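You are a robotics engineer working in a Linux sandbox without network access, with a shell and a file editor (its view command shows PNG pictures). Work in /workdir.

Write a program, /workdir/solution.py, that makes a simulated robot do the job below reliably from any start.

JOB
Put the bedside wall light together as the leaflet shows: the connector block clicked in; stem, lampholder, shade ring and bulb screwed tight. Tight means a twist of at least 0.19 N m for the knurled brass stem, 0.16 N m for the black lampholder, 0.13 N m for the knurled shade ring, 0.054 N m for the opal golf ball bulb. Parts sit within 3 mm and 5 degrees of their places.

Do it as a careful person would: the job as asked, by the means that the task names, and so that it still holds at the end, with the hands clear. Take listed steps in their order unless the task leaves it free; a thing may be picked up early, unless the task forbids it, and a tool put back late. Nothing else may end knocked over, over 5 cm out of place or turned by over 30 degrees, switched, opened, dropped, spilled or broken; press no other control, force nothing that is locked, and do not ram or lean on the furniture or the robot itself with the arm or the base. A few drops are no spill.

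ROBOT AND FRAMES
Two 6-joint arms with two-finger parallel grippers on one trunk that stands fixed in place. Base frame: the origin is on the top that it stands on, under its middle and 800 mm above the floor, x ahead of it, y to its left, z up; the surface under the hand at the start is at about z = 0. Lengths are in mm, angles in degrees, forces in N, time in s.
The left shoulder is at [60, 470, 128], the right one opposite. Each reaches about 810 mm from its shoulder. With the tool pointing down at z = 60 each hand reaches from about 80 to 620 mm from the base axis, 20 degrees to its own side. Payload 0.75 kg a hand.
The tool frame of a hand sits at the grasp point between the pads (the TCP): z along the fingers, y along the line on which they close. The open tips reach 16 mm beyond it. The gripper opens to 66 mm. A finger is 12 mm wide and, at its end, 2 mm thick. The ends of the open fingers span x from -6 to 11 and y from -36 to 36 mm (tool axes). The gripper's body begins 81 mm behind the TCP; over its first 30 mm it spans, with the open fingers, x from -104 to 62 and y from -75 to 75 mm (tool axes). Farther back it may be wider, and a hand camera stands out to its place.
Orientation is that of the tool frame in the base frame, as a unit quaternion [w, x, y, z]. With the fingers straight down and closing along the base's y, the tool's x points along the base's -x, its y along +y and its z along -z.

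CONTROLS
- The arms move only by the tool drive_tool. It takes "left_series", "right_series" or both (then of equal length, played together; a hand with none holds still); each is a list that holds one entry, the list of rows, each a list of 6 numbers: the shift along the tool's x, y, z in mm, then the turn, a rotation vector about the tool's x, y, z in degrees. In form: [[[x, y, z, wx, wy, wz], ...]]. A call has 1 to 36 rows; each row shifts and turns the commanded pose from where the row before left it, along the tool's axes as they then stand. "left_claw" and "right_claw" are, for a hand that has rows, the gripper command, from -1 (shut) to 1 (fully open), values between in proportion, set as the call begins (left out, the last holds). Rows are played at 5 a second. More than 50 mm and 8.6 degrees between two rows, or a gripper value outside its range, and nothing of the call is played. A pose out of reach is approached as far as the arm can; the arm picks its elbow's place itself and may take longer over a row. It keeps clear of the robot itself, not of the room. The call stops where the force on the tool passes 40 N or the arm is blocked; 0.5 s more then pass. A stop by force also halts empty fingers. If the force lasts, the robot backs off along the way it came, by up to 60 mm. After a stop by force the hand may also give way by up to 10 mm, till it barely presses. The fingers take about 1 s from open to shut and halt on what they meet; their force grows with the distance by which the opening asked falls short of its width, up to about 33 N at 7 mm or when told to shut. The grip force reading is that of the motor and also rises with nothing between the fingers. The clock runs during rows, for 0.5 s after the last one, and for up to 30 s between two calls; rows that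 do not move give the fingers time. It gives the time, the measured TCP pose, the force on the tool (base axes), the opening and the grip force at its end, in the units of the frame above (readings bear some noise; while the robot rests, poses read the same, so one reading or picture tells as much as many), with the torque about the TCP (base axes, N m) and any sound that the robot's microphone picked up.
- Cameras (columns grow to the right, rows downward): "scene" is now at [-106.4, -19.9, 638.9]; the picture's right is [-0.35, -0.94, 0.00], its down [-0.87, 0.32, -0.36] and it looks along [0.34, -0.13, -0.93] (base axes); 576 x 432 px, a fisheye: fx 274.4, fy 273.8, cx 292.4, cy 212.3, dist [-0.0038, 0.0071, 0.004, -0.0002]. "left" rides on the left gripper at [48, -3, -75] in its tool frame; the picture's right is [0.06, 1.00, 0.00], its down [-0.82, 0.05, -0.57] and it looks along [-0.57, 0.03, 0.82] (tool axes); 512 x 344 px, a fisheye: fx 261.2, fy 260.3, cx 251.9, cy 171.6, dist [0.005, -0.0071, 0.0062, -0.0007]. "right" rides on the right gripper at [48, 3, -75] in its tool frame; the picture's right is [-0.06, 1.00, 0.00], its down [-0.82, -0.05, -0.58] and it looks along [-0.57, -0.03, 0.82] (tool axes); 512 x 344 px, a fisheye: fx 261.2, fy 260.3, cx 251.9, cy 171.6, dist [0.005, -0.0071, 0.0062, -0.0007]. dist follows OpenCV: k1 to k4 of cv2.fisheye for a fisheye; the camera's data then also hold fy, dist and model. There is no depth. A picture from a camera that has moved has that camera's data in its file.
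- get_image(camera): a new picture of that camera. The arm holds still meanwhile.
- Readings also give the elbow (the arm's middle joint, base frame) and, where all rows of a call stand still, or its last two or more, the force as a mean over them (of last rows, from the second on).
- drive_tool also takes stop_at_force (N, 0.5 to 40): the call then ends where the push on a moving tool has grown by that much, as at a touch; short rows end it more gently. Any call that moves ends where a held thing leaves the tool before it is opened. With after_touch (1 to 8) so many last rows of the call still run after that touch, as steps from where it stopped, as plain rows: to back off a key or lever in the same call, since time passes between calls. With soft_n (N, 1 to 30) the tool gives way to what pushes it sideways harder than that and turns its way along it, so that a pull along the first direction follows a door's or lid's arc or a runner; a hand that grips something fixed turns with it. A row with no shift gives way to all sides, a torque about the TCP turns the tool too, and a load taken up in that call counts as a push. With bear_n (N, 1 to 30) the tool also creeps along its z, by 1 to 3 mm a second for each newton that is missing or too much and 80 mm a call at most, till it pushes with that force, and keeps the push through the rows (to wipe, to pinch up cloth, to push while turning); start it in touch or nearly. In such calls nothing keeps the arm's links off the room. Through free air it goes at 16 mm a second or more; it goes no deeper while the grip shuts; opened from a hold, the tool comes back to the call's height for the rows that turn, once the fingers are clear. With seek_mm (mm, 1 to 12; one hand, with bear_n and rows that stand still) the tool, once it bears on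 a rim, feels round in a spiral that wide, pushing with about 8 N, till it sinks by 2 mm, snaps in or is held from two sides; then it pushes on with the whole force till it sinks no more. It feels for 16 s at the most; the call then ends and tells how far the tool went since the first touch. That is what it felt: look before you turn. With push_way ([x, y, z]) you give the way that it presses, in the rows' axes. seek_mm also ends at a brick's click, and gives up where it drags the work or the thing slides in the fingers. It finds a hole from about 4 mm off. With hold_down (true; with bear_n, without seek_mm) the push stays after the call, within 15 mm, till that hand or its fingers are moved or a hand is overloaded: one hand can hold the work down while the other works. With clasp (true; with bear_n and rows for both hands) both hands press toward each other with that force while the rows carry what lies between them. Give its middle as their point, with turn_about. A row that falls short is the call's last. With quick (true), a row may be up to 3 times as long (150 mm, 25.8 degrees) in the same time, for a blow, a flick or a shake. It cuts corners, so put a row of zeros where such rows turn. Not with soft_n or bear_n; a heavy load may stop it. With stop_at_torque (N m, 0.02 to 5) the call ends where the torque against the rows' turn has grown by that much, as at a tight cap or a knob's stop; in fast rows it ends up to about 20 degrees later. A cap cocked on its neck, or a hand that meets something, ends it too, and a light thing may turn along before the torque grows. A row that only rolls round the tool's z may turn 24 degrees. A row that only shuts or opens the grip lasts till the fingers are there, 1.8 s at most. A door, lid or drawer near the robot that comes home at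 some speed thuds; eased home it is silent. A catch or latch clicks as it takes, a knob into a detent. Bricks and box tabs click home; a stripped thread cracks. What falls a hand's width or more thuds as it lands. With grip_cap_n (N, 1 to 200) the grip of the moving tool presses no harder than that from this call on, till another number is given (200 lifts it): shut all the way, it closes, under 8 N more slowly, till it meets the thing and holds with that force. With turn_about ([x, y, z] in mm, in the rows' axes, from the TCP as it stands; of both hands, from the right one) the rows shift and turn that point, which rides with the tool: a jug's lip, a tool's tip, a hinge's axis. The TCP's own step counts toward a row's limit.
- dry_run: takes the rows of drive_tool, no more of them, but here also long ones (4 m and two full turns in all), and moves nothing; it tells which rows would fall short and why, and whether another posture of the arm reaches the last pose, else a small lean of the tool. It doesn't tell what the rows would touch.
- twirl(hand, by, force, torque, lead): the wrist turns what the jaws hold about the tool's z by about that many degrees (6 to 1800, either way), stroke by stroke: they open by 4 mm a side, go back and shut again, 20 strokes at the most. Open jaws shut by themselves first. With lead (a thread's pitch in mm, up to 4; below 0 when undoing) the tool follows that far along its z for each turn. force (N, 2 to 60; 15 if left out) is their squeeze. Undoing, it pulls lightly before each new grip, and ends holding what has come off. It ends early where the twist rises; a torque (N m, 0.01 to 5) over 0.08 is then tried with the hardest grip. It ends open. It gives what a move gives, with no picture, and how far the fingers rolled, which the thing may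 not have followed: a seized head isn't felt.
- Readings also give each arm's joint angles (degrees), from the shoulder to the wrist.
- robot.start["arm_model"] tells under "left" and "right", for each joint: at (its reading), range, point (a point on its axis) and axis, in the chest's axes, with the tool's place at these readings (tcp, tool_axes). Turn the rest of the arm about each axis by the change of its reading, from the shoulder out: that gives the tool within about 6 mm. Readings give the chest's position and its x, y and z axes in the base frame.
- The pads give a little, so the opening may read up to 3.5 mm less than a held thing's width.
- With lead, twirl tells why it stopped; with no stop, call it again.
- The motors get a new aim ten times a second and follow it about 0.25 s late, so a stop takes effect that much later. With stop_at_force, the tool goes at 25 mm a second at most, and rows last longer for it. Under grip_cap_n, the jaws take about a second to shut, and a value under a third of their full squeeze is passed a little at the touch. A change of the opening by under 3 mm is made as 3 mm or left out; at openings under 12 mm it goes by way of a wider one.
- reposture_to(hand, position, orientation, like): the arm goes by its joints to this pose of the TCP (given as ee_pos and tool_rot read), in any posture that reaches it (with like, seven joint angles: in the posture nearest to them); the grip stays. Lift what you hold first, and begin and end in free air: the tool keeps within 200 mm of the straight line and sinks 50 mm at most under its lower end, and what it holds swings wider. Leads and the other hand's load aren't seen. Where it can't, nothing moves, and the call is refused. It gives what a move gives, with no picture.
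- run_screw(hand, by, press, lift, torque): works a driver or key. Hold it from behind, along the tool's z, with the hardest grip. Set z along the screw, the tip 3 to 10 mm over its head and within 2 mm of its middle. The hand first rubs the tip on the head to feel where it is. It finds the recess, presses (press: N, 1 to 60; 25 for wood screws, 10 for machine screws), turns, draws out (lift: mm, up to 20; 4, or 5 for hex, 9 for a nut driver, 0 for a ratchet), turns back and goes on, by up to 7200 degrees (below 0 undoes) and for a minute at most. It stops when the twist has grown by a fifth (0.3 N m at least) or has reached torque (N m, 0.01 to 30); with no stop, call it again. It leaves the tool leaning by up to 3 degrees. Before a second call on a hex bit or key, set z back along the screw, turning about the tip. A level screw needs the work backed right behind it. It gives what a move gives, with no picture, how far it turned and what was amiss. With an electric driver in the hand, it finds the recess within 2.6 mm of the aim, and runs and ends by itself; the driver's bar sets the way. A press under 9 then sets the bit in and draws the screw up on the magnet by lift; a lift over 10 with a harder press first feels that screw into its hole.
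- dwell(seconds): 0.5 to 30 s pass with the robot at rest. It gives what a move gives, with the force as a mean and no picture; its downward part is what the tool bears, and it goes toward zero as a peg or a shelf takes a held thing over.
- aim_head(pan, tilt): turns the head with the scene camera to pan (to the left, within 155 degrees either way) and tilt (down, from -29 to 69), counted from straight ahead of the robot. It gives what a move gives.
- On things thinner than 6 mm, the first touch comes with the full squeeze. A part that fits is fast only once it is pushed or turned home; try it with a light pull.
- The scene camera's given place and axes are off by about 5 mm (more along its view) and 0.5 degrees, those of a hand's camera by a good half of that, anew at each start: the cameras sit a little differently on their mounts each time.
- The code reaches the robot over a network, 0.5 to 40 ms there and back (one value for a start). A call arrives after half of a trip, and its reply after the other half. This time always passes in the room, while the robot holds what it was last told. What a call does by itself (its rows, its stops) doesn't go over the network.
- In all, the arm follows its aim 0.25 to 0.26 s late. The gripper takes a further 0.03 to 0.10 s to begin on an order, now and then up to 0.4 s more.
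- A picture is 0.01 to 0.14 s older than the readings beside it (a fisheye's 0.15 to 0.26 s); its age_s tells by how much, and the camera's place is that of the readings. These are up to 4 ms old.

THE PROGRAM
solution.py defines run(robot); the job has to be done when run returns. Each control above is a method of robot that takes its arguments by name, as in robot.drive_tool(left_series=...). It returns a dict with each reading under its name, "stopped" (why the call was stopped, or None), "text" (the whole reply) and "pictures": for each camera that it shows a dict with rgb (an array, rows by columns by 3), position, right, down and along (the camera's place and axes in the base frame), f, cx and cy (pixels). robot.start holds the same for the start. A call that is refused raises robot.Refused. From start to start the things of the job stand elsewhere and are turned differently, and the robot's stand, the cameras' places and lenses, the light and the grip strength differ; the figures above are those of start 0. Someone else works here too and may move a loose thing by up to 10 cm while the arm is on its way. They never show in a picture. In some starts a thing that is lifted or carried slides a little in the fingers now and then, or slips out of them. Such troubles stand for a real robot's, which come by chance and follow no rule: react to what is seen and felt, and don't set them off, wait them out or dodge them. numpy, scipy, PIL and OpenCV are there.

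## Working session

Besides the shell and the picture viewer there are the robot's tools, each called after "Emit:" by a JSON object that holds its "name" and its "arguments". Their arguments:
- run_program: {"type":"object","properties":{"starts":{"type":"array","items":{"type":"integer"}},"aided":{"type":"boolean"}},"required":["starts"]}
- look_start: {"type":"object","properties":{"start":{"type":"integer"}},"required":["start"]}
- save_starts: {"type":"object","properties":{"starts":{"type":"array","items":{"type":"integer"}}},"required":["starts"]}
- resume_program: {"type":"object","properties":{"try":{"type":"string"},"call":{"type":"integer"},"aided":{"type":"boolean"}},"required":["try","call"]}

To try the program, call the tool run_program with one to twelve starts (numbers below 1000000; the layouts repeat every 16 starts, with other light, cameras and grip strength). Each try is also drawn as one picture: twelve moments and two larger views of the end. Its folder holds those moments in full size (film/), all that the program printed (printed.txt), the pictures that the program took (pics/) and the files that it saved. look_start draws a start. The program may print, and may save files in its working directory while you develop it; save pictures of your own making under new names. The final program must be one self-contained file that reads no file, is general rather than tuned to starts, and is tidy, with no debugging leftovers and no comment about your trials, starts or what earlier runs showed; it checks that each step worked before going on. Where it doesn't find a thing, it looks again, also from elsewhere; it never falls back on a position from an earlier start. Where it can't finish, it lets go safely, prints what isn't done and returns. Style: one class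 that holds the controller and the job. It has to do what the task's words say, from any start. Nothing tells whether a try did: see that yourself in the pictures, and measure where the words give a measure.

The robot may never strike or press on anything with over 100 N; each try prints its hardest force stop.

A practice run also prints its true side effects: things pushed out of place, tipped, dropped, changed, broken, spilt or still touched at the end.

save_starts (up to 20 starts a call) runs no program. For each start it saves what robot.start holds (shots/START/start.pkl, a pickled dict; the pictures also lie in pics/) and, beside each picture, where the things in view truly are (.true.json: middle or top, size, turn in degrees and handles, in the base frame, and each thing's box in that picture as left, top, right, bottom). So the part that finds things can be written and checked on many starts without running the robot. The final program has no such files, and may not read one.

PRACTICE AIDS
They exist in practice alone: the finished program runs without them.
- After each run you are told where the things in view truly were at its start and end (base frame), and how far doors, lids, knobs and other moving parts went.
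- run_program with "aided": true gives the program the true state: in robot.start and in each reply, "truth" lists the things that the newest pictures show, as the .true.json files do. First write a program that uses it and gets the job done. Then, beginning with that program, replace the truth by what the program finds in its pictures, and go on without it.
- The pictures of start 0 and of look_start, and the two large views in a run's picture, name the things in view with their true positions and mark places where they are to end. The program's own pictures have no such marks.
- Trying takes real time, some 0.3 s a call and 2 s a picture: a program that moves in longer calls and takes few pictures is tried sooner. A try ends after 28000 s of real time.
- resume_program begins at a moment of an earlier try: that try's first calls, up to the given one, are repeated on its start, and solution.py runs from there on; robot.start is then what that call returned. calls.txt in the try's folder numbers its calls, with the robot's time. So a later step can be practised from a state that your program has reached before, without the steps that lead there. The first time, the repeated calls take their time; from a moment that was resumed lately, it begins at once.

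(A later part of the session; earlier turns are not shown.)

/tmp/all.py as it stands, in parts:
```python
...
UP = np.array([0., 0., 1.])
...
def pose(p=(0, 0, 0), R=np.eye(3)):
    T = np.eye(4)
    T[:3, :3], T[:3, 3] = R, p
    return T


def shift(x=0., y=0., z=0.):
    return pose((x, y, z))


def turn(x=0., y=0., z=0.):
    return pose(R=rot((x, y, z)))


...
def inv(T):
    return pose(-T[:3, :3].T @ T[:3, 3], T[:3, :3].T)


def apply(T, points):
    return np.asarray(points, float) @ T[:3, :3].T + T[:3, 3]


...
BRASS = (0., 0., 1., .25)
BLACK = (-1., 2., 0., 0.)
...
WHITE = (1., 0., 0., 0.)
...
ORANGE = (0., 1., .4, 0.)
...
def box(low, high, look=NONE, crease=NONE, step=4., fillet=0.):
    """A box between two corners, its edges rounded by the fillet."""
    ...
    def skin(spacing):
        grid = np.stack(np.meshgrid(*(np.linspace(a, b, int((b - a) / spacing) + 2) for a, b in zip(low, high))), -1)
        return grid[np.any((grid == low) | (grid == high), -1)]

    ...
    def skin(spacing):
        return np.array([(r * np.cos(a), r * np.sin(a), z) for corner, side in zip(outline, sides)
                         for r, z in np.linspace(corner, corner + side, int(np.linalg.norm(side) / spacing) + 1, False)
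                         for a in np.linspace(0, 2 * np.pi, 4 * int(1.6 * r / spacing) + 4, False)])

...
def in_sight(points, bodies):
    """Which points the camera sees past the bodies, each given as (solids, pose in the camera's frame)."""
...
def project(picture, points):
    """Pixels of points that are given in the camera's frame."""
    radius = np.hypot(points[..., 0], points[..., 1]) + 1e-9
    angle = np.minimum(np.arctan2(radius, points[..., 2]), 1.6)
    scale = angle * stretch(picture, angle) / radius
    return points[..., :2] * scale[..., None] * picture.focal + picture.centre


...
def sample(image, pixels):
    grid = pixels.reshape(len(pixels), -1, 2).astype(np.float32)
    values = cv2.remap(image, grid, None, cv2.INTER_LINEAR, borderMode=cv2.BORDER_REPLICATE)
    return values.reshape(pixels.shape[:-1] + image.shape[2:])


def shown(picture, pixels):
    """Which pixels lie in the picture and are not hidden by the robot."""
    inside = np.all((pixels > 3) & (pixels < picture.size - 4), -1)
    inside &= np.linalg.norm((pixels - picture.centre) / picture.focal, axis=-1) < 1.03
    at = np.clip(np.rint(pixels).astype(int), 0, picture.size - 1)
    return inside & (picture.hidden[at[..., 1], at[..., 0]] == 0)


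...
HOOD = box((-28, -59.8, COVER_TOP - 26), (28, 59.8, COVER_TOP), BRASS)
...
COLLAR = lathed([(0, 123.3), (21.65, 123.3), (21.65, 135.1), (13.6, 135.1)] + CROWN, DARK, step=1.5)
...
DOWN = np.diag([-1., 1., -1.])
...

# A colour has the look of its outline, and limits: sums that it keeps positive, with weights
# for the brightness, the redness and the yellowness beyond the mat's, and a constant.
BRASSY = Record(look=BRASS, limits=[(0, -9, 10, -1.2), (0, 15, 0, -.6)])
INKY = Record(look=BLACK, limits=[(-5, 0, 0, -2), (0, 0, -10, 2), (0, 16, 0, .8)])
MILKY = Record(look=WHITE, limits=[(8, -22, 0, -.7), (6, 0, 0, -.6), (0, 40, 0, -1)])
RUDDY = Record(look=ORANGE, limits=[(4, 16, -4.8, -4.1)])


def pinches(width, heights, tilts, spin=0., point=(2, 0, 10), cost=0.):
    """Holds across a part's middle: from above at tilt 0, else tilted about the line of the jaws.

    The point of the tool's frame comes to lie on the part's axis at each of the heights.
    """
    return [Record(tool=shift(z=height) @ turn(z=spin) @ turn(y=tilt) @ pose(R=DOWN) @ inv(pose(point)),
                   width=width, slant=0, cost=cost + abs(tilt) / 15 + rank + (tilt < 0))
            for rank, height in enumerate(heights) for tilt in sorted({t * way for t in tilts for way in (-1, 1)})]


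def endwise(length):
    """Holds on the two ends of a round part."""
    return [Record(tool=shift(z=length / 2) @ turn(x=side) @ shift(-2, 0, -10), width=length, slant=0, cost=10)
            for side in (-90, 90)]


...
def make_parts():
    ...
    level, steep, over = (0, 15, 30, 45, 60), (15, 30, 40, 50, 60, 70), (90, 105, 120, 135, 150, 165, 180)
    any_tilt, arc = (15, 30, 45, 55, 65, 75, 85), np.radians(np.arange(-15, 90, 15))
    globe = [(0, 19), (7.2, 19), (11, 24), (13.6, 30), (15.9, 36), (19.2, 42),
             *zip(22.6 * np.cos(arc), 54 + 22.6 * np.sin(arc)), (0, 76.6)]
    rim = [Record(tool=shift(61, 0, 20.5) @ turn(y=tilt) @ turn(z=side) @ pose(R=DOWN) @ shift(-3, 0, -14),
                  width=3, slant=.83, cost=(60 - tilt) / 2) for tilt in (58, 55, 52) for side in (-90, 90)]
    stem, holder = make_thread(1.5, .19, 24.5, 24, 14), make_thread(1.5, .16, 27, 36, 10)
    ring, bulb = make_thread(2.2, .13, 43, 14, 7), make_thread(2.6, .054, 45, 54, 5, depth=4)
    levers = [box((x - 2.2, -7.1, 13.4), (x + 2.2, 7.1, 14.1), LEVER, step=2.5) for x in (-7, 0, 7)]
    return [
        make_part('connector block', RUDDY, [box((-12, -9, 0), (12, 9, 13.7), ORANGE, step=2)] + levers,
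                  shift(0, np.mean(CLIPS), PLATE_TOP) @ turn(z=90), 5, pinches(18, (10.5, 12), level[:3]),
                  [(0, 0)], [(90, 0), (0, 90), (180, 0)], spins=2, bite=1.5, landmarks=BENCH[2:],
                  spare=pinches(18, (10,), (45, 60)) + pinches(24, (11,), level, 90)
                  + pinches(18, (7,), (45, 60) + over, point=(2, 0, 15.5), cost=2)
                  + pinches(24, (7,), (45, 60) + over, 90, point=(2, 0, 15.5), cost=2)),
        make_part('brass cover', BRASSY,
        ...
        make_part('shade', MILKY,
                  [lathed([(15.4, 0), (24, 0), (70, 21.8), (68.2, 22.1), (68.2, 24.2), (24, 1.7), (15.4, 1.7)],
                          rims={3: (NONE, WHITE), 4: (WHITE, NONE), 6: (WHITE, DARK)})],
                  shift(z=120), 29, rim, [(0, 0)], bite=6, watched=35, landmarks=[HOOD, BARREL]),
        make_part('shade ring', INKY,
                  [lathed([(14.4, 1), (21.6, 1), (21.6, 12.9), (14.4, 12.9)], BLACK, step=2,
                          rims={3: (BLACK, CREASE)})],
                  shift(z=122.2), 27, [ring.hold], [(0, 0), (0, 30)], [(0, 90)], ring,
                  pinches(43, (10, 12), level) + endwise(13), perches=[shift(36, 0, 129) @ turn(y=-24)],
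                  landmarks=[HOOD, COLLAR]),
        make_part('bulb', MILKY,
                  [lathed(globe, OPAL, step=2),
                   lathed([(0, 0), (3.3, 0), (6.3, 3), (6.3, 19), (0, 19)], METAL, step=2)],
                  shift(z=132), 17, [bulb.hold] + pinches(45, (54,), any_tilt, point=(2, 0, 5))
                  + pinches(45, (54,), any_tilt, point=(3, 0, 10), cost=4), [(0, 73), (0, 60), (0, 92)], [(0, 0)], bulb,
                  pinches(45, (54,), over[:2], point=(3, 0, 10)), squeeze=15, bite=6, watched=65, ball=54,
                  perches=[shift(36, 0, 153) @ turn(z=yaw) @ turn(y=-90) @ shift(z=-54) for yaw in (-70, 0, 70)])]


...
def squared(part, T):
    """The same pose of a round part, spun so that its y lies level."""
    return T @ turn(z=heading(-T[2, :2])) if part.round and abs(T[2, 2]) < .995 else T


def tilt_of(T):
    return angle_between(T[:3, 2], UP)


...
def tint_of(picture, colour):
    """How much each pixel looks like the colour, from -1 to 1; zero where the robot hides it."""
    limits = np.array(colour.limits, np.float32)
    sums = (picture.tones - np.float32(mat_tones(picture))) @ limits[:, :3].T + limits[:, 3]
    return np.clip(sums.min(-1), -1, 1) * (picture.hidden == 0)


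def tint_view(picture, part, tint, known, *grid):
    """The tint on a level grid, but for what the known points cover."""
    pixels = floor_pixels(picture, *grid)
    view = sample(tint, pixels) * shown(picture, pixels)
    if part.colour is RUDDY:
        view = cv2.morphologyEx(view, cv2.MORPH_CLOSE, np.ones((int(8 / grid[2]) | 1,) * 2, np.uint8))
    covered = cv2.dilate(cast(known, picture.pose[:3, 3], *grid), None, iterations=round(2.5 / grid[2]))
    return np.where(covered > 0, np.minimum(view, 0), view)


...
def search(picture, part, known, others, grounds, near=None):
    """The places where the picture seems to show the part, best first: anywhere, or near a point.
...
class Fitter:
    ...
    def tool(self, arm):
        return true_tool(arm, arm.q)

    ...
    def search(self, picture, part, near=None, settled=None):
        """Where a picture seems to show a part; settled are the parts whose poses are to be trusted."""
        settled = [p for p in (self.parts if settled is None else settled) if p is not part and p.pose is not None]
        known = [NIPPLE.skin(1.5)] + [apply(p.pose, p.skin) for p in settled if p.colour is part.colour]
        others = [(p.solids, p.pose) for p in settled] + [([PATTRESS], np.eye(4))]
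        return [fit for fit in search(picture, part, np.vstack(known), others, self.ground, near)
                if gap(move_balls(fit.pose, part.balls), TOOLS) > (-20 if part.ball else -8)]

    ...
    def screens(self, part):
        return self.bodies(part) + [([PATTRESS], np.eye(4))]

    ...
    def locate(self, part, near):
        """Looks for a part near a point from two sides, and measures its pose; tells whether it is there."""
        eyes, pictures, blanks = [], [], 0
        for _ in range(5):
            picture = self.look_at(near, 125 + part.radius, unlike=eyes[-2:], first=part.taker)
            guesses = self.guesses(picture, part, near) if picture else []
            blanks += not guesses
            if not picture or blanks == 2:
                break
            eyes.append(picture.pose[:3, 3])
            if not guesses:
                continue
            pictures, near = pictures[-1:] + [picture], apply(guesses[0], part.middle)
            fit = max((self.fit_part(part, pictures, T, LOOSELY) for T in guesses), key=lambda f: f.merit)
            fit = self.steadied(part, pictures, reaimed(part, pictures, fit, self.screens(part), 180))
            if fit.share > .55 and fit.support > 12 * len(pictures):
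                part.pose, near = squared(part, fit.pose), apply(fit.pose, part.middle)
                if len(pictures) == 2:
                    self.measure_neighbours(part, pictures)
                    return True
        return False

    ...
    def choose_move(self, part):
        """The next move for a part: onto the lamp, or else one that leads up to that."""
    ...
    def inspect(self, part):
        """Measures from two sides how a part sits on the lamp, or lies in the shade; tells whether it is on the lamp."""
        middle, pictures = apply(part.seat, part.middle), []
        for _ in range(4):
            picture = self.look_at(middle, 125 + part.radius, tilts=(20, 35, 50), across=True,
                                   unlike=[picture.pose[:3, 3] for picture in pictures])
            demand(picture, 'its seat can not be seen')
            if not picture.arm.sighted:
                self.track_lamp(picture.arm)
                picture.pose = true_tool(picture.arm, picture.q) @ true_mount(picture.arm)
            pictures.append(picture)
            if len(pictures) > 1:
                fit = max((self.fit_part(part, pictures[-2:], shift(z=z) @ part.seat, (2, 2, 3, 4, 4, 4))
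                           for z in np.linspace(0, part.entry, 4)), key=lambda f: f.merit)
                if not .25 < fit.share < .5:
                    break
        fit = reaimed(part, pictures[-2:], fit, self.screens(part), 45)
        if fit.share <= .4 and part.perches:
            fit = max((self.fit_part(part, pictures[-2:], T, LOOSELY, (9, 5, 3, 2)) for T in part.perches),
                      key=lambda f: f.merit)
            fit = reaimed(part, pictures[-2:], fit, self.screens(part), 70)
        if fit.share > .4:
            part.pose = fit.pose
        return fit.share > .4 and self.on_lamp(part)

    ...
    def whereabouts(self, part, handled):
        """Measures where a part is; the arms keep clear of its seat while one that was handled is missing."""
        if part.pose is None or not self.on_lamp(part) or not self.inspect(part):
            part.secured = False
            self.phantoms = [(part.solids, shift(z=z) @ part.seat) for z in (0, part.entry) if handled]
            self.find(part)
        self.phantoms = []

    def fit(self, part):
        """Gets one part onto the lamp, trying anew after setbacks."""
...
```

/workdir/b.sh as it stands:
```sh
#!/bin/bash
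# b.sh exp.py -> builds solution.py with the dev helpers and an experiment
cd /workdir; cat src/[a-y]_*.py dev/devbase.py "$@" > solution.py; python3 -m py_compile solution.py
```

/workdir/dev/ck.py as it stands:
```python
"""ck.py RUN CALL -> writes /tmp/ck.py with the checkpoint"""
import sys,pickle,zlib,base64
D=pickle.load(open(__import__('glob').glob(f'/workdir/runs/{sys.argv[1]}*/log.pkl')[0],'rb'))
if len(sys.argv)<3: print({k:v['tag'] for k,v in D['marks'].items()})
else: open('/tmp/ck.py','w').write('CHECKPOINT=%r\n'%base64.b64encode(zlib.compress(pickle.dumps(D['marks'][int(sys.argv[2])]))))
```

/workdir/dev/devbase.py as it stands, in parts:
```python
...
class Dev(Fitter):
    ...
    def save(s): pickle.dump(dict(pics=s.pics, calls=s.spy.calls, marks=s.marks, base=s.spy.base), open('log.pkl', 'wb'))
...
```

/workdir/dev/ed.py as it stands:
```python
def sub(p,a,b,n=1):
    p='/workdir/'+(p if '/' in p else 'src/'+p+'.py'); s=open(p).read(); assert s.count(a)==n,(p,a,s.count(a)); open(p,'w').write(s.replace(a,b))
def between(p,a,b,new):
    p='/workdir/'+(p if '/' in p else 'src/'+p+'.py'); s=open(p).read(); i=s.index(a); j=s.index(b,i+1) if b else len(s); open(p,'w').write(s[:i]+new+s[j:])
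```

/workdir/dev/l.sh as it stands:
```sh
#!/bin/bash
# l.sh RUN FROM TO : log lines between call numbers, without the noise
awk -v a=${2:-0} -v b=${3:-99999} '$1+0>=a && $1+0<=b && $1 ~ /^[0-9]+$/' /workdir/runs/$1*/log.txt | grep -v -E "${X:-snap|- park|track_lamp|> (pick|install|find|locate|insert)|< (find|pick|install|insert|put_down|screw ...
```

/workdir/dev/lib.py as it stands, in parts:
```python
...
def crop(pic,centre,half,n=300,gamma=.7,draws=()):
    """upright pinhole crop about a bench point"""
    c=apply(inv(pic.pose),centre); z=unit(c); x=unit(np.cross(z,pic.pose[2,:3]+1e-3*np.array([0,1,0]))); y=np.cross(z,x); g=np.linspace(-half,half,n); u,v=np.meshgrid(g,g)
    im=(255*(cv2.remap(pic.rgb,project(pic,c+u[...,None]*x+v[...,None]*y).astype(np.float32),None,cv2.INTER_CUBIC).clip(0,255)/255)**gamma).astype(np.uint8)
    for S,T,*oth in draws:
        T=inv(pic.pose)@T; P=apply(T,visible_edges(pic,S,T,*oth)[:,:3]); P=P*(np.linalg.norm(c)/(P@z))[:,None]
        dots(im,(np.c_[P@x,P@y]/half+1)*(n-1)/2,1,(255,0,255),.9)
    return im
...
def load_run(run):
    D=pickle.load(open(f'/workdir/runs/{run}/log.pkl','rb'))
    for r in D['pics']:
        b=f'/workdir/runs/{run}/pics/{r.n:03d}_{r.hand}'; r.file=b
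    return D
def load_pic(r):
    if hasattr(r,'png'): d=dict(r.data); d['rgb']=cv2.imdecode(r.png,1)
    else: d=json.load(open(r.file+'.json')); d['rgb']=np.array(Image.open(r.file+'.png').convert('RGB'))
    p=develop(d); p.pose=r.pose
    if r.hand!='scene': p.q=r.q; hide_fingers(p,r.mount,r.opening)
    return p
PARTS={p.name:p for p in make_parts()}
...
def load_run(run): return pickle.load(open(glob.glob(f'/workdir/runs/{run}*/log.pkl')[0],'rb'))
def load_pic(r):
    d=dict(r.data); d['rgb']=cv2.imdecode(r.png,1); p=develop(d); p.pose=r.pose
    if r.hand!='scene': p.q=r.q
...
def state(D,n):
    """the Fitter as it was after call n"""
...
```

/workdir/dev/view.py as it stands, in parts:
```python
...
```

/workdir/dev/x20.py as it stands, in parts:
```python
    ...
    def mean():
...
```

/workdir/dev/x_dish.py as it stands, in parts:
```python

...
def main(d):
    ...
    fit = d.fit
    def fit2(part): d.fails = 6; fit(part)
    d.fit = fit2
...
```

```bash
cd /workdir && python3 - <<'EOF'
import re,collections,numpy as np
d=collections.defaultdict(list)
for l in open('/tmp/l.txt'):
    m=re.search(r' T ([a-z ]+?)\s+err\s+([\d.]+) t\s*([\d.]+) share ([\d.]+)/\d+ tint \[(.*?)\] air (\S+)',l)
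    if m and 'BAD' not in l: d[m[1]].append(np.nanmax(np.array(m[5].split(),float)))
for k,v in d.items(): print(k,np.sort(v)[:8])
EOF
cat > /tmp/v.py <<'EOF'
exec(open('/workdir/dev/lib.py').read())
D=load_run('034_start39'); ims=[]
for n in (483,549):
    pics=[r for r in D['pics'] if r.n<=n and r.hand!='scene'][-2:]; T=[r for r in D['pics'] if r.n>n][0].poses['shade ring']; P=PARTS['shade ring']
    ims+=[crop(load_pic(r),apply(T,P.middle),50,300,.6,[(P.solids,T)]) for r in pics]
Image.fromarray(np.hstack(ims)).save('/tmp/a.png')
EOF
python3 /tmp/v.py
```

```text
shade ring [0.8  0.82 0.83 0.84 0.87 0.87 0.87 0.88]
connector block [0.45 0.48 0.48 0.48 0.5  0.53 0.55 0.57]
brass cover [0.78 0.82 0.84 0.86 0.86 0.86 0.86 0.87]
stem [0.67 0.69 0.78 0.8  0.82 0.83 0.83 0.83]
cup [0.87 0.9  0.9  0.91 0.91 0.92 0.93 0.93]
lampholder [0.88 0.89 0.91 0.92 0.93 0.93 0.93 0.94]
shade [0.8  0.81 0.84 0.85 0.87 0.87 0.87 0.89]
bulb [-0.36 -0.27 -0.15 -0.01  0.    0.05  0.07  0.1 ]
```

View /tmp/a.png

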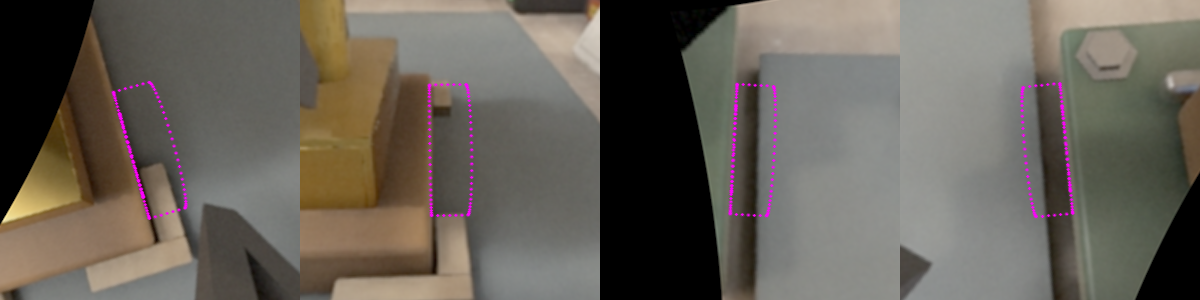

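```bash
cd /workdir && python3 - <<'EOF'
exec(open('dev/ed.py').read())
sub('d_shapes','''# A colour has the look of its outline, and limits: sums that it keeps positive, with weights
# for the brightness, the redness and the yellowness beyond the mat's, and a constant.
BRASSY = Record(look=BRASS, limits=[(0, -9, 10, -1.2), (0, 15, 0, -.6)])
INKY = Record(look=BLACK, limits=[(-5, 0, 0, -2), (0, 0, -10, 2), (0, 16, 0, .8)])
MILKY = Record(look=WHITE, limits=[(8, -22, 0, -.7), (6, 0, 0, -.6), (0, 40, 0, -1)])
RUDDY = Record(look=ORANGE, limits=[(4, 16, -4.8, -4.1)])
''','''# A colour has the look of its outline, the least tint of a part, and limits: sums that it keeps positive,
# with weights for the brightness, the redness and the yellowness beyond the mat's, and a constant.
BRASSY = Record(look=BRASS, least=.3, limits=[(0, -9, 10, -1.2), (0, 15, 0, -.6)])
INKY = Record(look=BLACK, least=.67, limits=[(-5, 0, 0, -2), (0, 0, -10, 2), (0, 16, 0, .8)])
MILKY = Record(look=WHITE, least=-1, limits=[(8, -22, 0, -.7), (6, 0, 0, -.6), (0, 40, 0, -1)])
RUDDY = Record(look=ORANGE, least=0, limits=[(4, 16, -4.8, -4.1)])
''')
sub('d_shapes','''pinches(43, (10, 12), level) + endwise(13), perches=[shift(36, 0, 129) @ turn(y=-24)],
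                  landmarks=[HOOD, COLLAR]),''','''pinches(43, (10, 12), level) + endwise(13), landmarks=[HOOD, COLLAR],
                  perches=[shift(r, 0, z) @ turn(y=y) for r, z, y in ((36, 129, -24), (14, 140, 55), (6, 140, 32))]),''')
sub('g_search','''def tint_view(''','''def has_colour(picture, part, T, others):
    """Whether the picture shows the part's colour where the part would be at T."""
    view = inv(picture.pose)
    points = apply(view @ T, part.skin[::3])
    pixels = project(picture, points)
    seen = shown(picture, pixels) & in_sight(points, [(solids, view @ place) for solids, place in others])
    return seen.any() and sample(tint_of(picture, part.colour), pixels[seen]).mean() >= part.colour.least


def tint_view(''')
sub('n_look','''            if fit.share > .55 and fit.support > 12 * len(pictures):
''','''            coloured = any(has_colour(picture, part, fit.pose, self.screens(part)) for picture in pictures)
            if coloured and fit.share > .55 and fit.support > 12 * len(pictures):
''')
sub('p_job','''"""Measures from two sides how a part sits on the lamp, or lies in the shade; tells whether it is on the lamp."""''',
 '''"""Measures from two sides how a part sits on the lamp or lies in the shade; tells whether it is on its post."""''')
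sub('p_job','''        """Measures where a part is; the arms keep clear of its seat while one that was handled is missing."""''',
'''        """Measures where a part is; while one that was handled is missing, the arms keep clear of the lamp's top."""''')
sub('p_job','''            self.phantoms = [(part.solids, shift(z=z) @ part.seat) for z in (0, part.entry) if handled]
''','''            places = [part.seat, shift(z=part.entry) @ part.seat] + part.perches[::5]
            self.phantoms = [(part.solids, T) for T in places if handled]
''')
EOF
awk 'length>120{print FILENAME": "FNR}' src/*.py; python3 - <<'EOF'
exec(open('/workdir/dev/lib.py').read())
print({n:len(p.skin) for n,p in PARTS.items()})
EOF
```

```text
{'connector block': 2212, 'brass cover': 5344, 'stem': 4080, 'cup': 5848, 'lampholder': 6720, 'shade': 7188, 'shade ring': 3816, 'bulb': 7460}
```

```bash
cd /workdir && python3 dev/ck.py 031_start39 415 && ./b.sh /tmp/ck.py dev/x_dish.py
```

```text
(no output)
```

Emit:
{"name": "resume_program", "arguments": {"try": "031_start39", "call": 415, "aided": true}}

```text
start 39: the program ran to its end; ended at 1413 s after 241 calls; force stops 0; side effects: none; picture: runs/035_start39/film.png
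truly, at the start (base frame, mm): brass wall light cover middle [253.0, 237.0, 25.0], turned -75.0 degrees; brass lampholder cup middle [253.0, 114.0, 20.0], turned 41.0 degrees; enamel dish shade middle [305.0, -205.0, 25.0], turned -90.0 degrees; lever connector block middle [183.0, -55.0, 19.0], turned 6.0 degrees; knurled brass stem middle [162.0, 205.0, 25.0], turned 67.0 degrees; black lampholder middle [345.0, -57.0, 31.0], turned -65.0 degrees; knurled shade ring middle [114.0, -157.0, 16.0], turned -120.0 degrees; opal golf ball bulb middle [292.0, -316.0, 30.0], turned 56.0 degrees; drill driver chuck middle [337.0, 410.0, 208.0], turned to -0.0 degrees (shut 0.0, open 360.0); oak wall light pattress middle [260.0, -10.0, 40.0], turned -90.0 degrees; arbor press ram middle [475.0, -330.0, 190.0], slid to -0.0 (shut 0.0, open 40.0); wall kit board middle [260.0, -10.0, 14.0], turned -90.0 degrees; bedside wall light leaflet middle [535.0, -6.0, 133.0], turned -89.0 degrees; drill driver trigger middle [432.0, 410.0, 160.0], slid to -0.0 (shut 0.0, open 8.0); drill driver direction switch middle [462.0, 406.0, 175.0], slid to 0.0 (shut 0.0, open 8.0); drill driver middle [445.0, 410.0, 144.0], turned 90.0 degrees
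truly, at the end (base frame, mm): brass wall light cover middle [259.0, -11.0, 43.0], turned -90.0 degrees; brass lampholder cup middle [260.0, -11.0, 104.0], turned 20.0 degrees; enamel dish shade middle [261.0, -11.0, 132.0], turned 81.0 degrees; knurled brass stem middle [260.0, -11.0, 83.0], turned -127.0 degrees; black lampholder middle [260.0, -11.0, 124.0], turned -51.0 degrees; knurled shade ring middle [260.0, -11.0, 129.0], turned 39.0 degrees; opal golf ball bulb middle [238.0, 12.0, 148.0], turned -48.0 degrees; drill driver chuck middle [337.0, 410.0, 208.0], turned to -0.0 degrees (shut 0.0, open 360.0); glue gun switch middle [250.0, -620.0, 149.0], turned to -8.0 degrees (shut -8.0, open 8.0); oak wall light pattress middle [260.0, -11.0, 40.0], turned -90.0 degrees; wall kit board middle [260.0, -11.0, 14.0], turned -90.0 degrees
truly, parts that move: drill driver chuck turns from 0 (shut) to 360 (open) degrees: -0 at the start, -0 to -0 on the way, -0 at the end; arbor press ram slides from 0 (shut) to 40 (open) mm: -0 at the start, -0 to -0 on the way, -0 at the end; drill driver trigger slides from 0 (shut) to 8 (open) mm: -0 at the start, -0 to -0 on the way, -0 at the end; drill driver direction switch slides from 0 (shut) to 8 (open) mm: 0 at the start, 0 to 0 on the way, 0 at the end; arbor press lever turns from 0 (shut) to 100 (open) degrees: -0 at the start, -0 to -0 on the way, -0 at the end; glue gun switch turns from -8 (shut) to 8 (open) degrees: -8 at the start, -8 to -8 on the way, -8 at the end; glue gun trigger slides from 0 (shut) to 12 (open) mm: -0 at the start, -0 to -0 on the way, -0 at the end; laser level switch turns from -8 (shut) to 8 (open) degrees: -8 at the start, -8 to -8 on the way, -8 at the end
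connector block: fitted
brass cover: fitted
stem: fitted
cup: fitted
lampholder: fitted
shade: fitted
shade ring: it slipped out of the fingers
shade ring: it slipped out of the fingers
shade ring: fitted
bulb: it slipped out of the fingers
bulb: no hand can take it from where it lies
bulb: no hand can take it from where it lies
bulb: no hand can take it from where it lies
bulb: no hand can take it from where it lies
bulb: no hand can take it from where it lies
Stopped: dev: too many setbacks.
Not done: bulb.
```

```bash
cd /workdir && X="snap|- park|track_lamp|> |  fit |< (find|pick|install|insert|put_down|screw|fit)|- (withdraw|survey|release|shut|stroke|regrip|hover|lower|confirm)|roll|MARK" dev/l.sh 035_start39 470 700 | cut -c1-180
```

```text
 470 954 DROP shade ring [r [1.3 -22.7 189.2] t1 r-167 foot [0.9 -22.6 165.5] t0.4 o41.8 F[5.2 13.0 3.1] tw0.01]
 472 959 XX insert it slipped out of the fingers [r [1.3 -23.4 189.6] t1 r-167 o0.0 F[5.1 10.9 2.6] tw-0.00]
 476 967 < recover 
 482 987 < locate False shade ring: mine [-1.2 0.5 171.9] t0.4 ERR [-6.2 21.5 28.9] t53 y125 
 489 1005 < locate False shade ring: mine [-1.2 0.5 171.9] t0.4 ERR [-6.2 21.5 28.9] t53 y125 
 493 1012 < inspect False shade ring: mine [6.1 -20.5 141.9] t52.8 ERR [1.1 0.5 -1.1] t53 y125 
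 497 1020 < locate True shade ring: mine [4.9 -20.7 142.4] t52.7 ERR [-0.1 0.3 -0.6] t53 y125 
 512 1054 - carry [r [-0.4 -1.5 188.9] t1 r-165 foot [0.6 0.6 163.6] t0.4 o40.5 F[6.1 14.6 3.7] tw0.01] 
 556 1142 !! stopped in row 31 (right hand): the torque grew by the amount asked; the commanded pose is now the measured one | None
 567 1165 !! stopped in row 11 (right hand): the torque grew by the amount asked; the commanded pose is now the measured one | None
 567 1170 - tighten True [r [0.3 0.7 148.4] t0 r-158 o41.5 F[2.9 6.2 6.3] tw0.00] 
 579 1196 < inspect True shade ring: mine [0.3 0.4 127.9] t0.8 ERR [0.3 0.4 -1.1] t0 y39 
 585 1210 < locate True bulb: mine [33.0 -305.5 29.4] t72.7 ERR [1.0 -0.5 -0.6] t72 y56 cpu 6
 603 1253 - carry [r [3.6 -3.2 216.0] t74 r73 foot [1.1 -2.4 161.6] t2.2 o43.3 F[-9.1 -8.3 -2.4] tw-0.02] 
 604 1255 DROP bulb [r [-23.5 -2.2 213.8] t74 r71 foot [-26.2 -1.7 159.5] t2.3 o43.3 F[9.7 8.8 0.0] tw-0.01]
 606 1260 XX insert it slipped out of the fingers [r [-24.2 -2.3 214.9] t74 r71 o0.0 F[5.7 5.8 -0.4] tw-0.01]
 610 1267 < recover 
 619 1289 < locate False bulb: mine [0.0 -1.4 199.9] t2.2 ERR [22.0 -24.4 51.9] t76 y-48 
 627 1309 < inspect False bulb: mine [-22.2 23.4 148.5] t76.5 ERR [-0.2 0.4 0.5] t76 y-48 cpu 5
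 631 1321 < locate True bulb: mine [-22.2 22.8 148.5] t75.6 ERR [-0.2 -0.2 0.5] t76 y-48 cpu 7
 631 1321 XX make_room no hand can take it from where it lies
 631 1321 < recover 
 637 1342 < locate True bulb: mine [-22.2 22.8 148.6] t75.4 ERR [-0.2 -0.2 0.6] t76 y-48 cpu 6
 637 1342 XX make_room no hand can take it from where it lies
 637 1342 < recover 
 643 1362 < locate True bulb: mine [-21.9 22.6 148.2] t75.6 ERR [0.1 -0.4 0.2] t76 y-48 cpu 6
 643 1362 XX make_room no hand can take it from where it lies
 643 1362 < recover 
 649 1382 < locate True bulb: mine [-22.0 22.8 148.5] t76.2 ERR [-0.0 -0.2 0.5] t76 y-48 cpu 7
 649 1382 XX make_room no hand can take it from where it lies
 649 1382 < recover 
 655 1402 < locate True bulb: mine [-21.7 22.2 147.7] t76.5 ERR [0.3 -0.8 -0.3] t76 y-48 cpu 7
 655 1402 XX make_room no hand can take it from where it lies
 655 1402 XX recover dev: too many setbacks
 656 1413 cpu 93.934729523
```

```bash
cd /workdir && cat > /tmp/v.py <<'EOF'
exec(open('/workdir/dev/lib.py').read())
D=load_run('035_start39'); ims=[]; P=PARTS['bulb']
T=[r for r in D['pics'] if r.n>631][0].poses['bulb']; print(T, apply(T,54*UP))
pics=[r for r in D['pics'] if 620<r.n<=631 and r.hand!='scene'][-4:]
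ims+=[crop(load_pic(r),apply(T,P.middle),70,300,.8,[(P.solids,T)]) for r in pics]
Image.fromarray(np.hstack(ims)).save('/tmp/a.png')
EOF
python3 /tmp/v.py
```

```text
[[  0.18  -0.71   0.69 -48.47]
 [  0.18   0.71   0.68  -3.33]
 [ -0.97   0.     0.25 138.96]
 [  0.     0.     0.     1.  ]] [-11.39  33.56 152.39]
```

View /tmp/a.png

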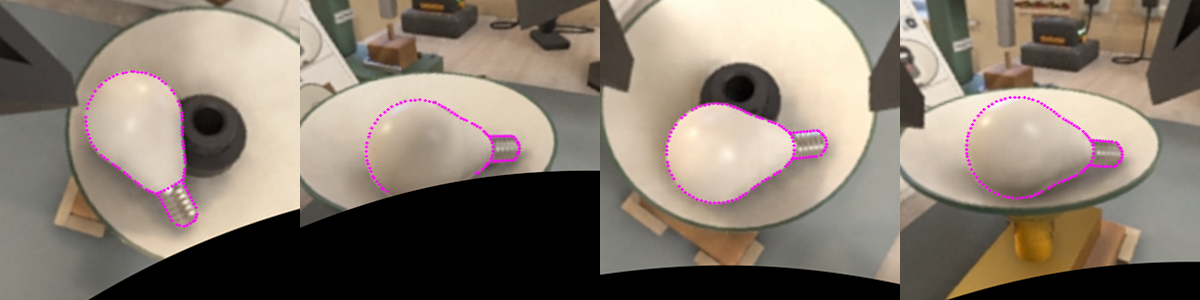

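```bash
cd /workdir && python3 - <<'EOF'
exec(open('dev/ed.py').read())
between('d_shapes','def pinches(','def endwise','''def pinches(width, heights, tilts, spin=0., point=(2, 0, 10), cost=0., roll=0.):
    """Holds across a part's middle: from above at tilt 0, else tilted about the line of the jaws.

    The point of the tool's frame comes to lie on the part's axis at each of the heights.
    """
    hand = pose(R=DOWN) @ turn(z=roll) @ inv(pose(point))
    return [Record(tool=shift(z=height) @ turn(z=spin) @ turn(y=tilt) @ hand,
                   width=width, slant=0, cost=cost + abs(tilt) / 15 + rank + (tilt < 0))
            for rank, height in enumerate(heights) for tilt in sorted({t * way for t in tilts for way in (-1, 1)})]


''')
sub('d_shapes','''    levers = [box(''','''    skewed = [hold for roll in (-30, 30) for hold in pinches(45, (54,), (55, 75), point=(2, 0, 9), cost=4, roll=roll)]
    levers = [box(''')
sub('d_shapes','''                  pinches(45, (54,), over[:2], point=(3, 0, 10)), squeeze=15, bite=6, watched=65, ball=54,
''','''                  pinches(45, (54,), over[:2], point=(3, 0, 10)) + skewed, squeeze=15, bite=6, watched=65, ball=54,
''')
EOF
cat > /tmp/t.py <<'EOF'
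exec(open('/workdir/dev/lib.py').read())
D=load_run('035_start39'); s=state(D,635); P=s.parts[-1]; T0=P.pose.copy()
for a in s.arms: a.q=a.home.copy(); a.command=a.q.copy(); a.parked=True
import itertools
for bearing in range(0,360,45):
  for yaw in (0,-25,-64,-128):
    ball=apply(T0,54*UP); T=turn(z=bearing)@shift(*ball)@turn(z=yaw)@shift(*-ball)@T0; P.pose=squared(P,T); t=time.time()
    try:
        s.make_room=lambda p: None
        m=s.choose_move(P)
    except RuntimeError as e: m=None
    print(bearing,yaw,m and (m.arm.hand,m.final,round(180-tilt_of(m.hold.tool)),round(float(m.hold.tool[2,1]),2),m.opening,round(m.cost,1)),'%.0fs'%(time.time()-t),flush=True)
EOF
python3 /tmp/t.py
```

```text
0 0 ('right', False, 75, -0.48, 61.0, np.float64(17.3)) 5s
0 -25 None 4s
0 -64 ('left', True, 65, 0.0, 61.0, np.float64(13.0)) 2s
0 -128 ('right', True, 30, 0.0, 61.0, np.float64(6.5)) 1s
45 0 ('right', False, 75, -0.48, 61.0, np.float64(16.7)) 5s
45 -25 None 4s
45 -64 ('left', True, 45, 0.0, 61.0, np.float64(11.3)) 1s
45 -128 ('right', True, 30, 0.0, 61.0, np.float64(6.3)) 1s
90 0 ('right', False, 75, 0.48, 61.0, np.float64(17.1)) 5s
90 -25 None 3s
90 -64 ('left', True, 45, 0.0, 61.0, np.float64(11.5)) 1s
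90 -128 ('right', True, 55, 0.0, 61.0, np.float64(8.6)) 1s
135 0 ('right', False, 55, 0.41, 61.0, np.float64(16.5)) 6s
135 -25 None 5s
135 -64 ('left', True, 45, 0.0, 61.0, np.float64(10.9)) 1s
135 -128 ('left', True, 30, 0.0, 61.0, np.float64(6.4)) 1s
180 0 ('right', False, 55, 0.41, 61.0, np.float64(15.9)) 5s
180 -25 None 4s
180 -64 ('right', True, 45, 0.0, 61.0, np.float64(11.4)) 2s
180 -128 ('left', True, 30, 0.0, 61.0, np.float64(6.4)) 1s
225 0 ('right', False, 55, 0.41, 61.0, np.float64(16.4)) 5s
225 -25 None 3s
225 -64 ('right', True, 45, 0.0, 61.0, np.float64(11.7)) 2s
225 -128 ('left', True, 30, 0.0, 61.0, np.float64(6.6)) 1s
270 0 ('right', False, 55, 0.41, 61.0, np.float64(16.9)) 5s
270 -25 None 3s
270 -64 ('right', True, 45, 0.0, 61.0, np.float64(10.8)) 1s
270 -128 ('left', True, 30, 0.0, 61.0, np.float64(6.4)) 2s
315 0 ('right', False, 75, -0.48, 61.0, np.float64(17.3)) 4s
315 -25 None 3s
315 -64 ('right', True, 45, 0.0, 61.0, np.float64(11.6)) 1s
315 -128 ('right', True, 45, 0.0, 61.0, np.float64(6.6)) 1s
```

```bash
cd /workdir && python3 - <<'EOF'
exec(open('dev/ed.py').read())
between('d_shapes','    skewed = [','    levers = [box(','''    skewed = [hold for roll, depth in product((-32, 32), (9, 12))
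              for hold in pinches(45, (54,), (55, 75, 90), point=(2, 0, depth), cost=depth - 5, roll=roll)]
''')
EOF
sed -i 's/range(0,360,45)/(0,135,250)/; s/(0,-25,-64,-128)/(0,-12,-25,-40,-50)/' /tmp/t.py; python3 /tmp/t.py
```

```text
0 0 ('right', False, 75, -0.51, 61.0, np.float64(17.0)) 5s
0 -12 ('right', False, 75, -0.51, 61.0, np.float64(18.1)) 5s
0 -25 ('right', False, 90, 0.53, 61.0, np.float64(21.3)) 5s
0 -40 ('right', False, 55, 0.43, 61.0, np.float64(17.7)) 5s
0 -50 ('right', False, 55, -0.43, 61.0, np.float64(16.9)) 5s
135 0 ('right', False, 55, 0.43, 61.0, np.float64(16.4)) 6s
135 -12 ('right', False, 55, 0.43, 61.0, np.float64(16.9)) 6s
135 -25 ('right', False, 75, 0.51, 61.0, np.float64(20.2)) 6s
135 -40 ('right', False, 75, -0.51, 61.0, np.float64(17.2)) 6s
135 -50 ('right', False, 75, -0.51, 61.0, np.float64(17.0)) 5s
250 0 ('right', False, 55, 0.43, 61.0, np.float64(16.6)) 5s
250 -12 ('right', False, 55, 0.43, 61.0, np.float64(16.9)) 5s
250 -25 ('right', False, 75, 0.51, 61.0, np.float64(18.8)) 5s
250 -40 ('right', False, 75, -0.51, 61.0, np.float64(16.2)) 5s
250 -50 ('right', False, 75, -0.51, 61.0, np.float64(16.0)) 5s
```

```bash
cd /workdir && python3 dev/ck.py 035_start39 && python3 dev/ck.py 035_start39 610 && sed -i 's/^SEED = .*/SEED = 5/; s/d.fails = 6/d.fails = 7/; s/.bulb.: 2/"bulb": 3/' dev/x_dish.py && ./b.sh /tmp/ck.py dev/x_dish.py
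```

```text
{415: 'find shade ring', 439: 'find shade ring', 445: 'inspect shade ring', 476: 'find shade ring', 489: 'inspect shade ring', 571: 'inspect shade ring', 579: 'find bulb', 610: 'find bulb', 619: 'inspect bulb', 631: 'find bulb', 637: 'find bulb', 643: 'find bulb', 649: 'find bulb', 655: 'stop'}
```

Emit:
{"name": "resume_program", "arguments": {"try": "035_start39", "call": 610, "aided": true}}

```text
start 39: the program ran to its end; ended at 1917 s after 284 calls; force stops 0; side effects: none; picture: runs/036_start39/film.png
truly, at the start (base frame, mm): brass wall light cover middle [253.0, 237.0, 25.0], turned -75.0 degrees; brass lampholder cup middle [253.0, 114.0, 20.0], turned 41.0 degrees; enamel dish shade middle [305.0, -205.0, 25.0], turned -90.0 degrees; lever connector block middle [183.0, -55.0, 19.0], turned 6.0 degrees; knurled brass stem middle [162.0, 205.0, 25.0], turned 67.0 degrees; black lampholder middle [345.0, -57.0, 31.0], turned -65.0 degrees; knurled shade ring middle [114.0, -157.0, 16.0], turned -120.0 degrees; opal golf ball bulb middle [292.0, -316.0, 30.0], turned 56.0 degrees; drill driver chuck middle [337.0, 410.0, 208.0], turned to -0.0 degrees (shut 0.0, open 360.0); oak wall light pattress middle [260.0, -10.0, 40.0], turned -90.0 degrees; arbor press ram middle [475.0, -330.0, 190.0], slid to -0.0 (shut 0.0, open 40.0); wall kit board middle [260.0, -10.0, 14.0], turned -90.0 degrees; bedside wall light leaflet middle [535.0, -6.0, 133.0], turned -89.0 degrees; drill driver trigger middle [432.0, 410.0, 160.0], slid to -0.0 (shut 0.0, open 8.0); drill driver direction switch middle [462.0, 406.0, 175.0], slid to 0.0 (shut 0.0, open 8.0); drill driver middle [445.0, 410.0, 144.0], turned 90.0 degrees
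truly, at the end (base frame, mm): brass wall light cover middle [259.0, -12.0, 43.0], turned -90.0 degrees; enamel dish shade middle [260.0, -12.0, 132.0], turned 81.0 degrees; knurled brass stem middle [259.0, -12.0, 83.0], turned -127.0 degrees; black lampholder middle [259.0, -12.0, 124.0], turned -51.0 degrees; knurled shade ring middle [259.0, -12.0, 129.0], turned 55.0 degrees; opal golf ball bulb middle [259.0, -12.0, 169.0], turned 4.0 degrees; drill driver chuck middle [337.0, 410.0, 208.0], turned to -0.0 degrees (shut 0.0, open 360.0); oak wall light pattress middle [259.0, -12.0, 40.0], turned -90.0 degrees; glue gun switch middle [250.0, -620.0, 149.0], turned to -8.0 degrees (shut -8.0, open 8.0); wall kit board middle [260.0, -11.0, 14.0], turned -90.0 degrees
truly, parts that move: drill driver chuck turns from 0 (shut) to 360 (open) degrees: -0 at the start, -0 to -0 on the way, -0 at the end; arbor press ram slides from 0 (shut) to 40 (open) mm: -0 at the start, -0 to -0 on the way, -0 at the end; drill driver trigger slides from 0 (shut) to 8 (open) mm: -0 at the start, -0 to -0 on the way, -0 at the end; drill driver direction switch slides from 0 (shut) to 8 (open) mm: 0 at the start, 0 to 0 on the way, 0 at the end; arbor press lever turns from 0 (shut) to 100 (open) degrees: -0 at the start, -0 to -0 on the way, -0 at the end; glue gun switch turns from -8 (shut) to 8 (open) degrees: -8 at the start, -8 to -8 on the way, -8 at the end; glue gun trigger slides from 0 (shut) to 12 (open) mm: -0 at the start, -0 to -0 on the way, -0 at the end; laser level switch turns from -8 (shut) to 8 (open) degrees: -8 at the start, -8 to -8 on the way, -8 at the end
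connector block: fitted
brass cover: fitted
stem: fitted
cup: fitted
lampholder: fitted
shade: fitted
shade ring: fitted
bulb: it slipped out of the fingers
bulb: it slipped out of the fingers
bulb: it slipped out of the fingers
bulb: fitted
The wall light is put together.
```

```bash
cd /workdir && X="snap|- park|track_lamp|> |  fit |< (find|pick|install|insert|put_down|screw|fit|recover)|- (withdraw|survey|release|shut|stroke|regrip|hover|lower|confirm|measure_held|carry)|roll|MARK" dev/l.sh 036_start39 600 900 | cut -c1-180
```

```text
 610 1274 < learn_arms 
 616 1289 < locate True bulb: mine [31.3 -309.5 29.4] t71.8 ERR [0.3 0.5 -0.6] t72 y50 cpu 6
 629 1321 DROP bulb [r [-18.5 -26.2 214.8] t75 r71 foot [-20.7 -25.3 159.3] t2.0 o43.2 F[9.3 8.1 -0.9] tw0.00]
 631 1325 XX insert it slipped out of the fingers [r [-19.0 -26.7 215.1] t74 r71 o0.0 F[4.1 4.6 -1.4] tw0.02]
 641 1349 < locate False bulb: mine [3.2 -1.2 198.6] t1.8 ERR [6.2 30.8 51.6] t74 y4 
 645 1356 < inspect False bulb: mine [22.8 -33.8 141.5] t48.3 ERR [25.8 -1.8 -5.5] t74 y4 cpu 5
 649 1369 < locate True bulb: mine [-3.6 -31.7 147.7] t74.2 ERR [-0.6 0.3 0.7] t74 y4 cpu 6
 686 1439 < locate True bulb: mine [-84.3 124.8 30.7] t73.2 ERR [-0.3 -0.2 0.7] t72 y-129 cpu 6
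 700 1474 DROP bulb [l [10.7 -36.1 222.1] t45 r12 foot [9.8 -36.2 161.1] t0.9 o43.6 F[-3.7 9.7 -3.7] tw0.02]
 702 1479 XX insert it slipped out of the fingers [l [10.9 -36.7 222.0] t45 r12 o0.0 F[1.8 -3.2 1.6] tw-0.00]
 713 1503 < locate False bulb: mine [-0.3 0.7 199.1] t1.0 ERR [-9.3 29.7 37.1] t5 y-55 
 722 1521 < locate False bulb: mine [73.6 110.7 29.1] t76.0 ERR [64.6 139.7 -132.9] t5 y-55 
 728 1535 < inspect False bulb: mine [8.9 -29.1 162.5] t4.9 ERR [-0.1 -0.1 0.5] t5 y-55 cpu 5
 732 1544 < locate True bulb: mine [11.2 -21.0 165.4] t36.1 ERR [2.2 8.0 3.4] t5 y-55 cpu 7
 747 1588 DROP bulb [r [-0.5 -37.4 225.3] t2 r-166 foot [0.1 -36.8 167.0] t0.8 o43.3 F[6.4 14.8 3.7] tw-0.03]
 749 1592 XX insert it slipped out of the fingers [r [-0.3 -38.4 225.8] t2 r-166 o0.0 F[2.7 6.6 0.4] tw-0.01]
 762 1619 < locate False bulb: mine [0.5 1.2 204.9] t0.4 ERR [13.5 29.2 53.9] t87 y75 
 770 1638 < inspect False bulb: mine [-13.2 -27.6 151.7] t86.8 ERR [-0.2 0.4 0.7] t87 y75 cpu 5
 774 1650 < locate True bulb: mine [-13.1 -28.0 151.5] t87.7 ERR [-0.1 -0.0 0.5] t87 y75 cpu 7
 799 1714 < locate True bulb: mine [-85.2 -175.2 30.0] t72.5 ERR [-0.2 -0.2 -0.0] t72 y-69 cpu 6
 839 1785 < inspect True bulb: mine [0.0 -0.7 178.9] t0.6 ERR [0.0 -0.7 0.9] t0 y37 
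 845 1801 < reach_thread right 
 878 1872 !! stopped in row 30 (right hand): the torque grew by the amount asked; the commanded pose is now the measured one | None
 885 1892 !! stopped in row 17 (right hand): the torque grew by the amount asked; the commanded pose is now the measured one | None
 885 1896 - tighten True [r [-0.3 -0.1 190.1] t0 r-154 o43.4 F[3.4 6.6 5.6] tw-0.03] 
 893 1912 < inspect True bulb: mine [-0.2 -0.2 170.0] t0.8 ERR [-0.2 -0.2 1.0] t0 y4 
 894 1917 cpu 101.60203994400001
```

```bash
cd /workdir && cat > /tmp/t.py <<'EOF'
exec(open('/workdir/dev/lib.py').read())
for run in ('035_start39','036_start39'):
  D=load_run(run); last=None
  for r in D['pics']:
    v=tuple(r.truth.get(k,{}).get('yaw') for k in ('knurled brass stem','black lampholder','enamel dish shade','knurled shade ring'))
    if v!=last and r.n>560: print(run,r.n,v)
    last=v
EOF
python3 /tmp/t.py
```

```text
035_start39 573 (-127.0, -51.0, 81.0, 39.0)
036_start39 612 (-127.0, -50.0, 82.0, 56.0)
036_start39 828 (-127.0, -50.0, 82.0, 55.0)
036_start39 837 (-127.0, -50.0, 82.0, 56.0)
036_start39 891 (-127.0, -51.0, 81.0, 55.0)
```

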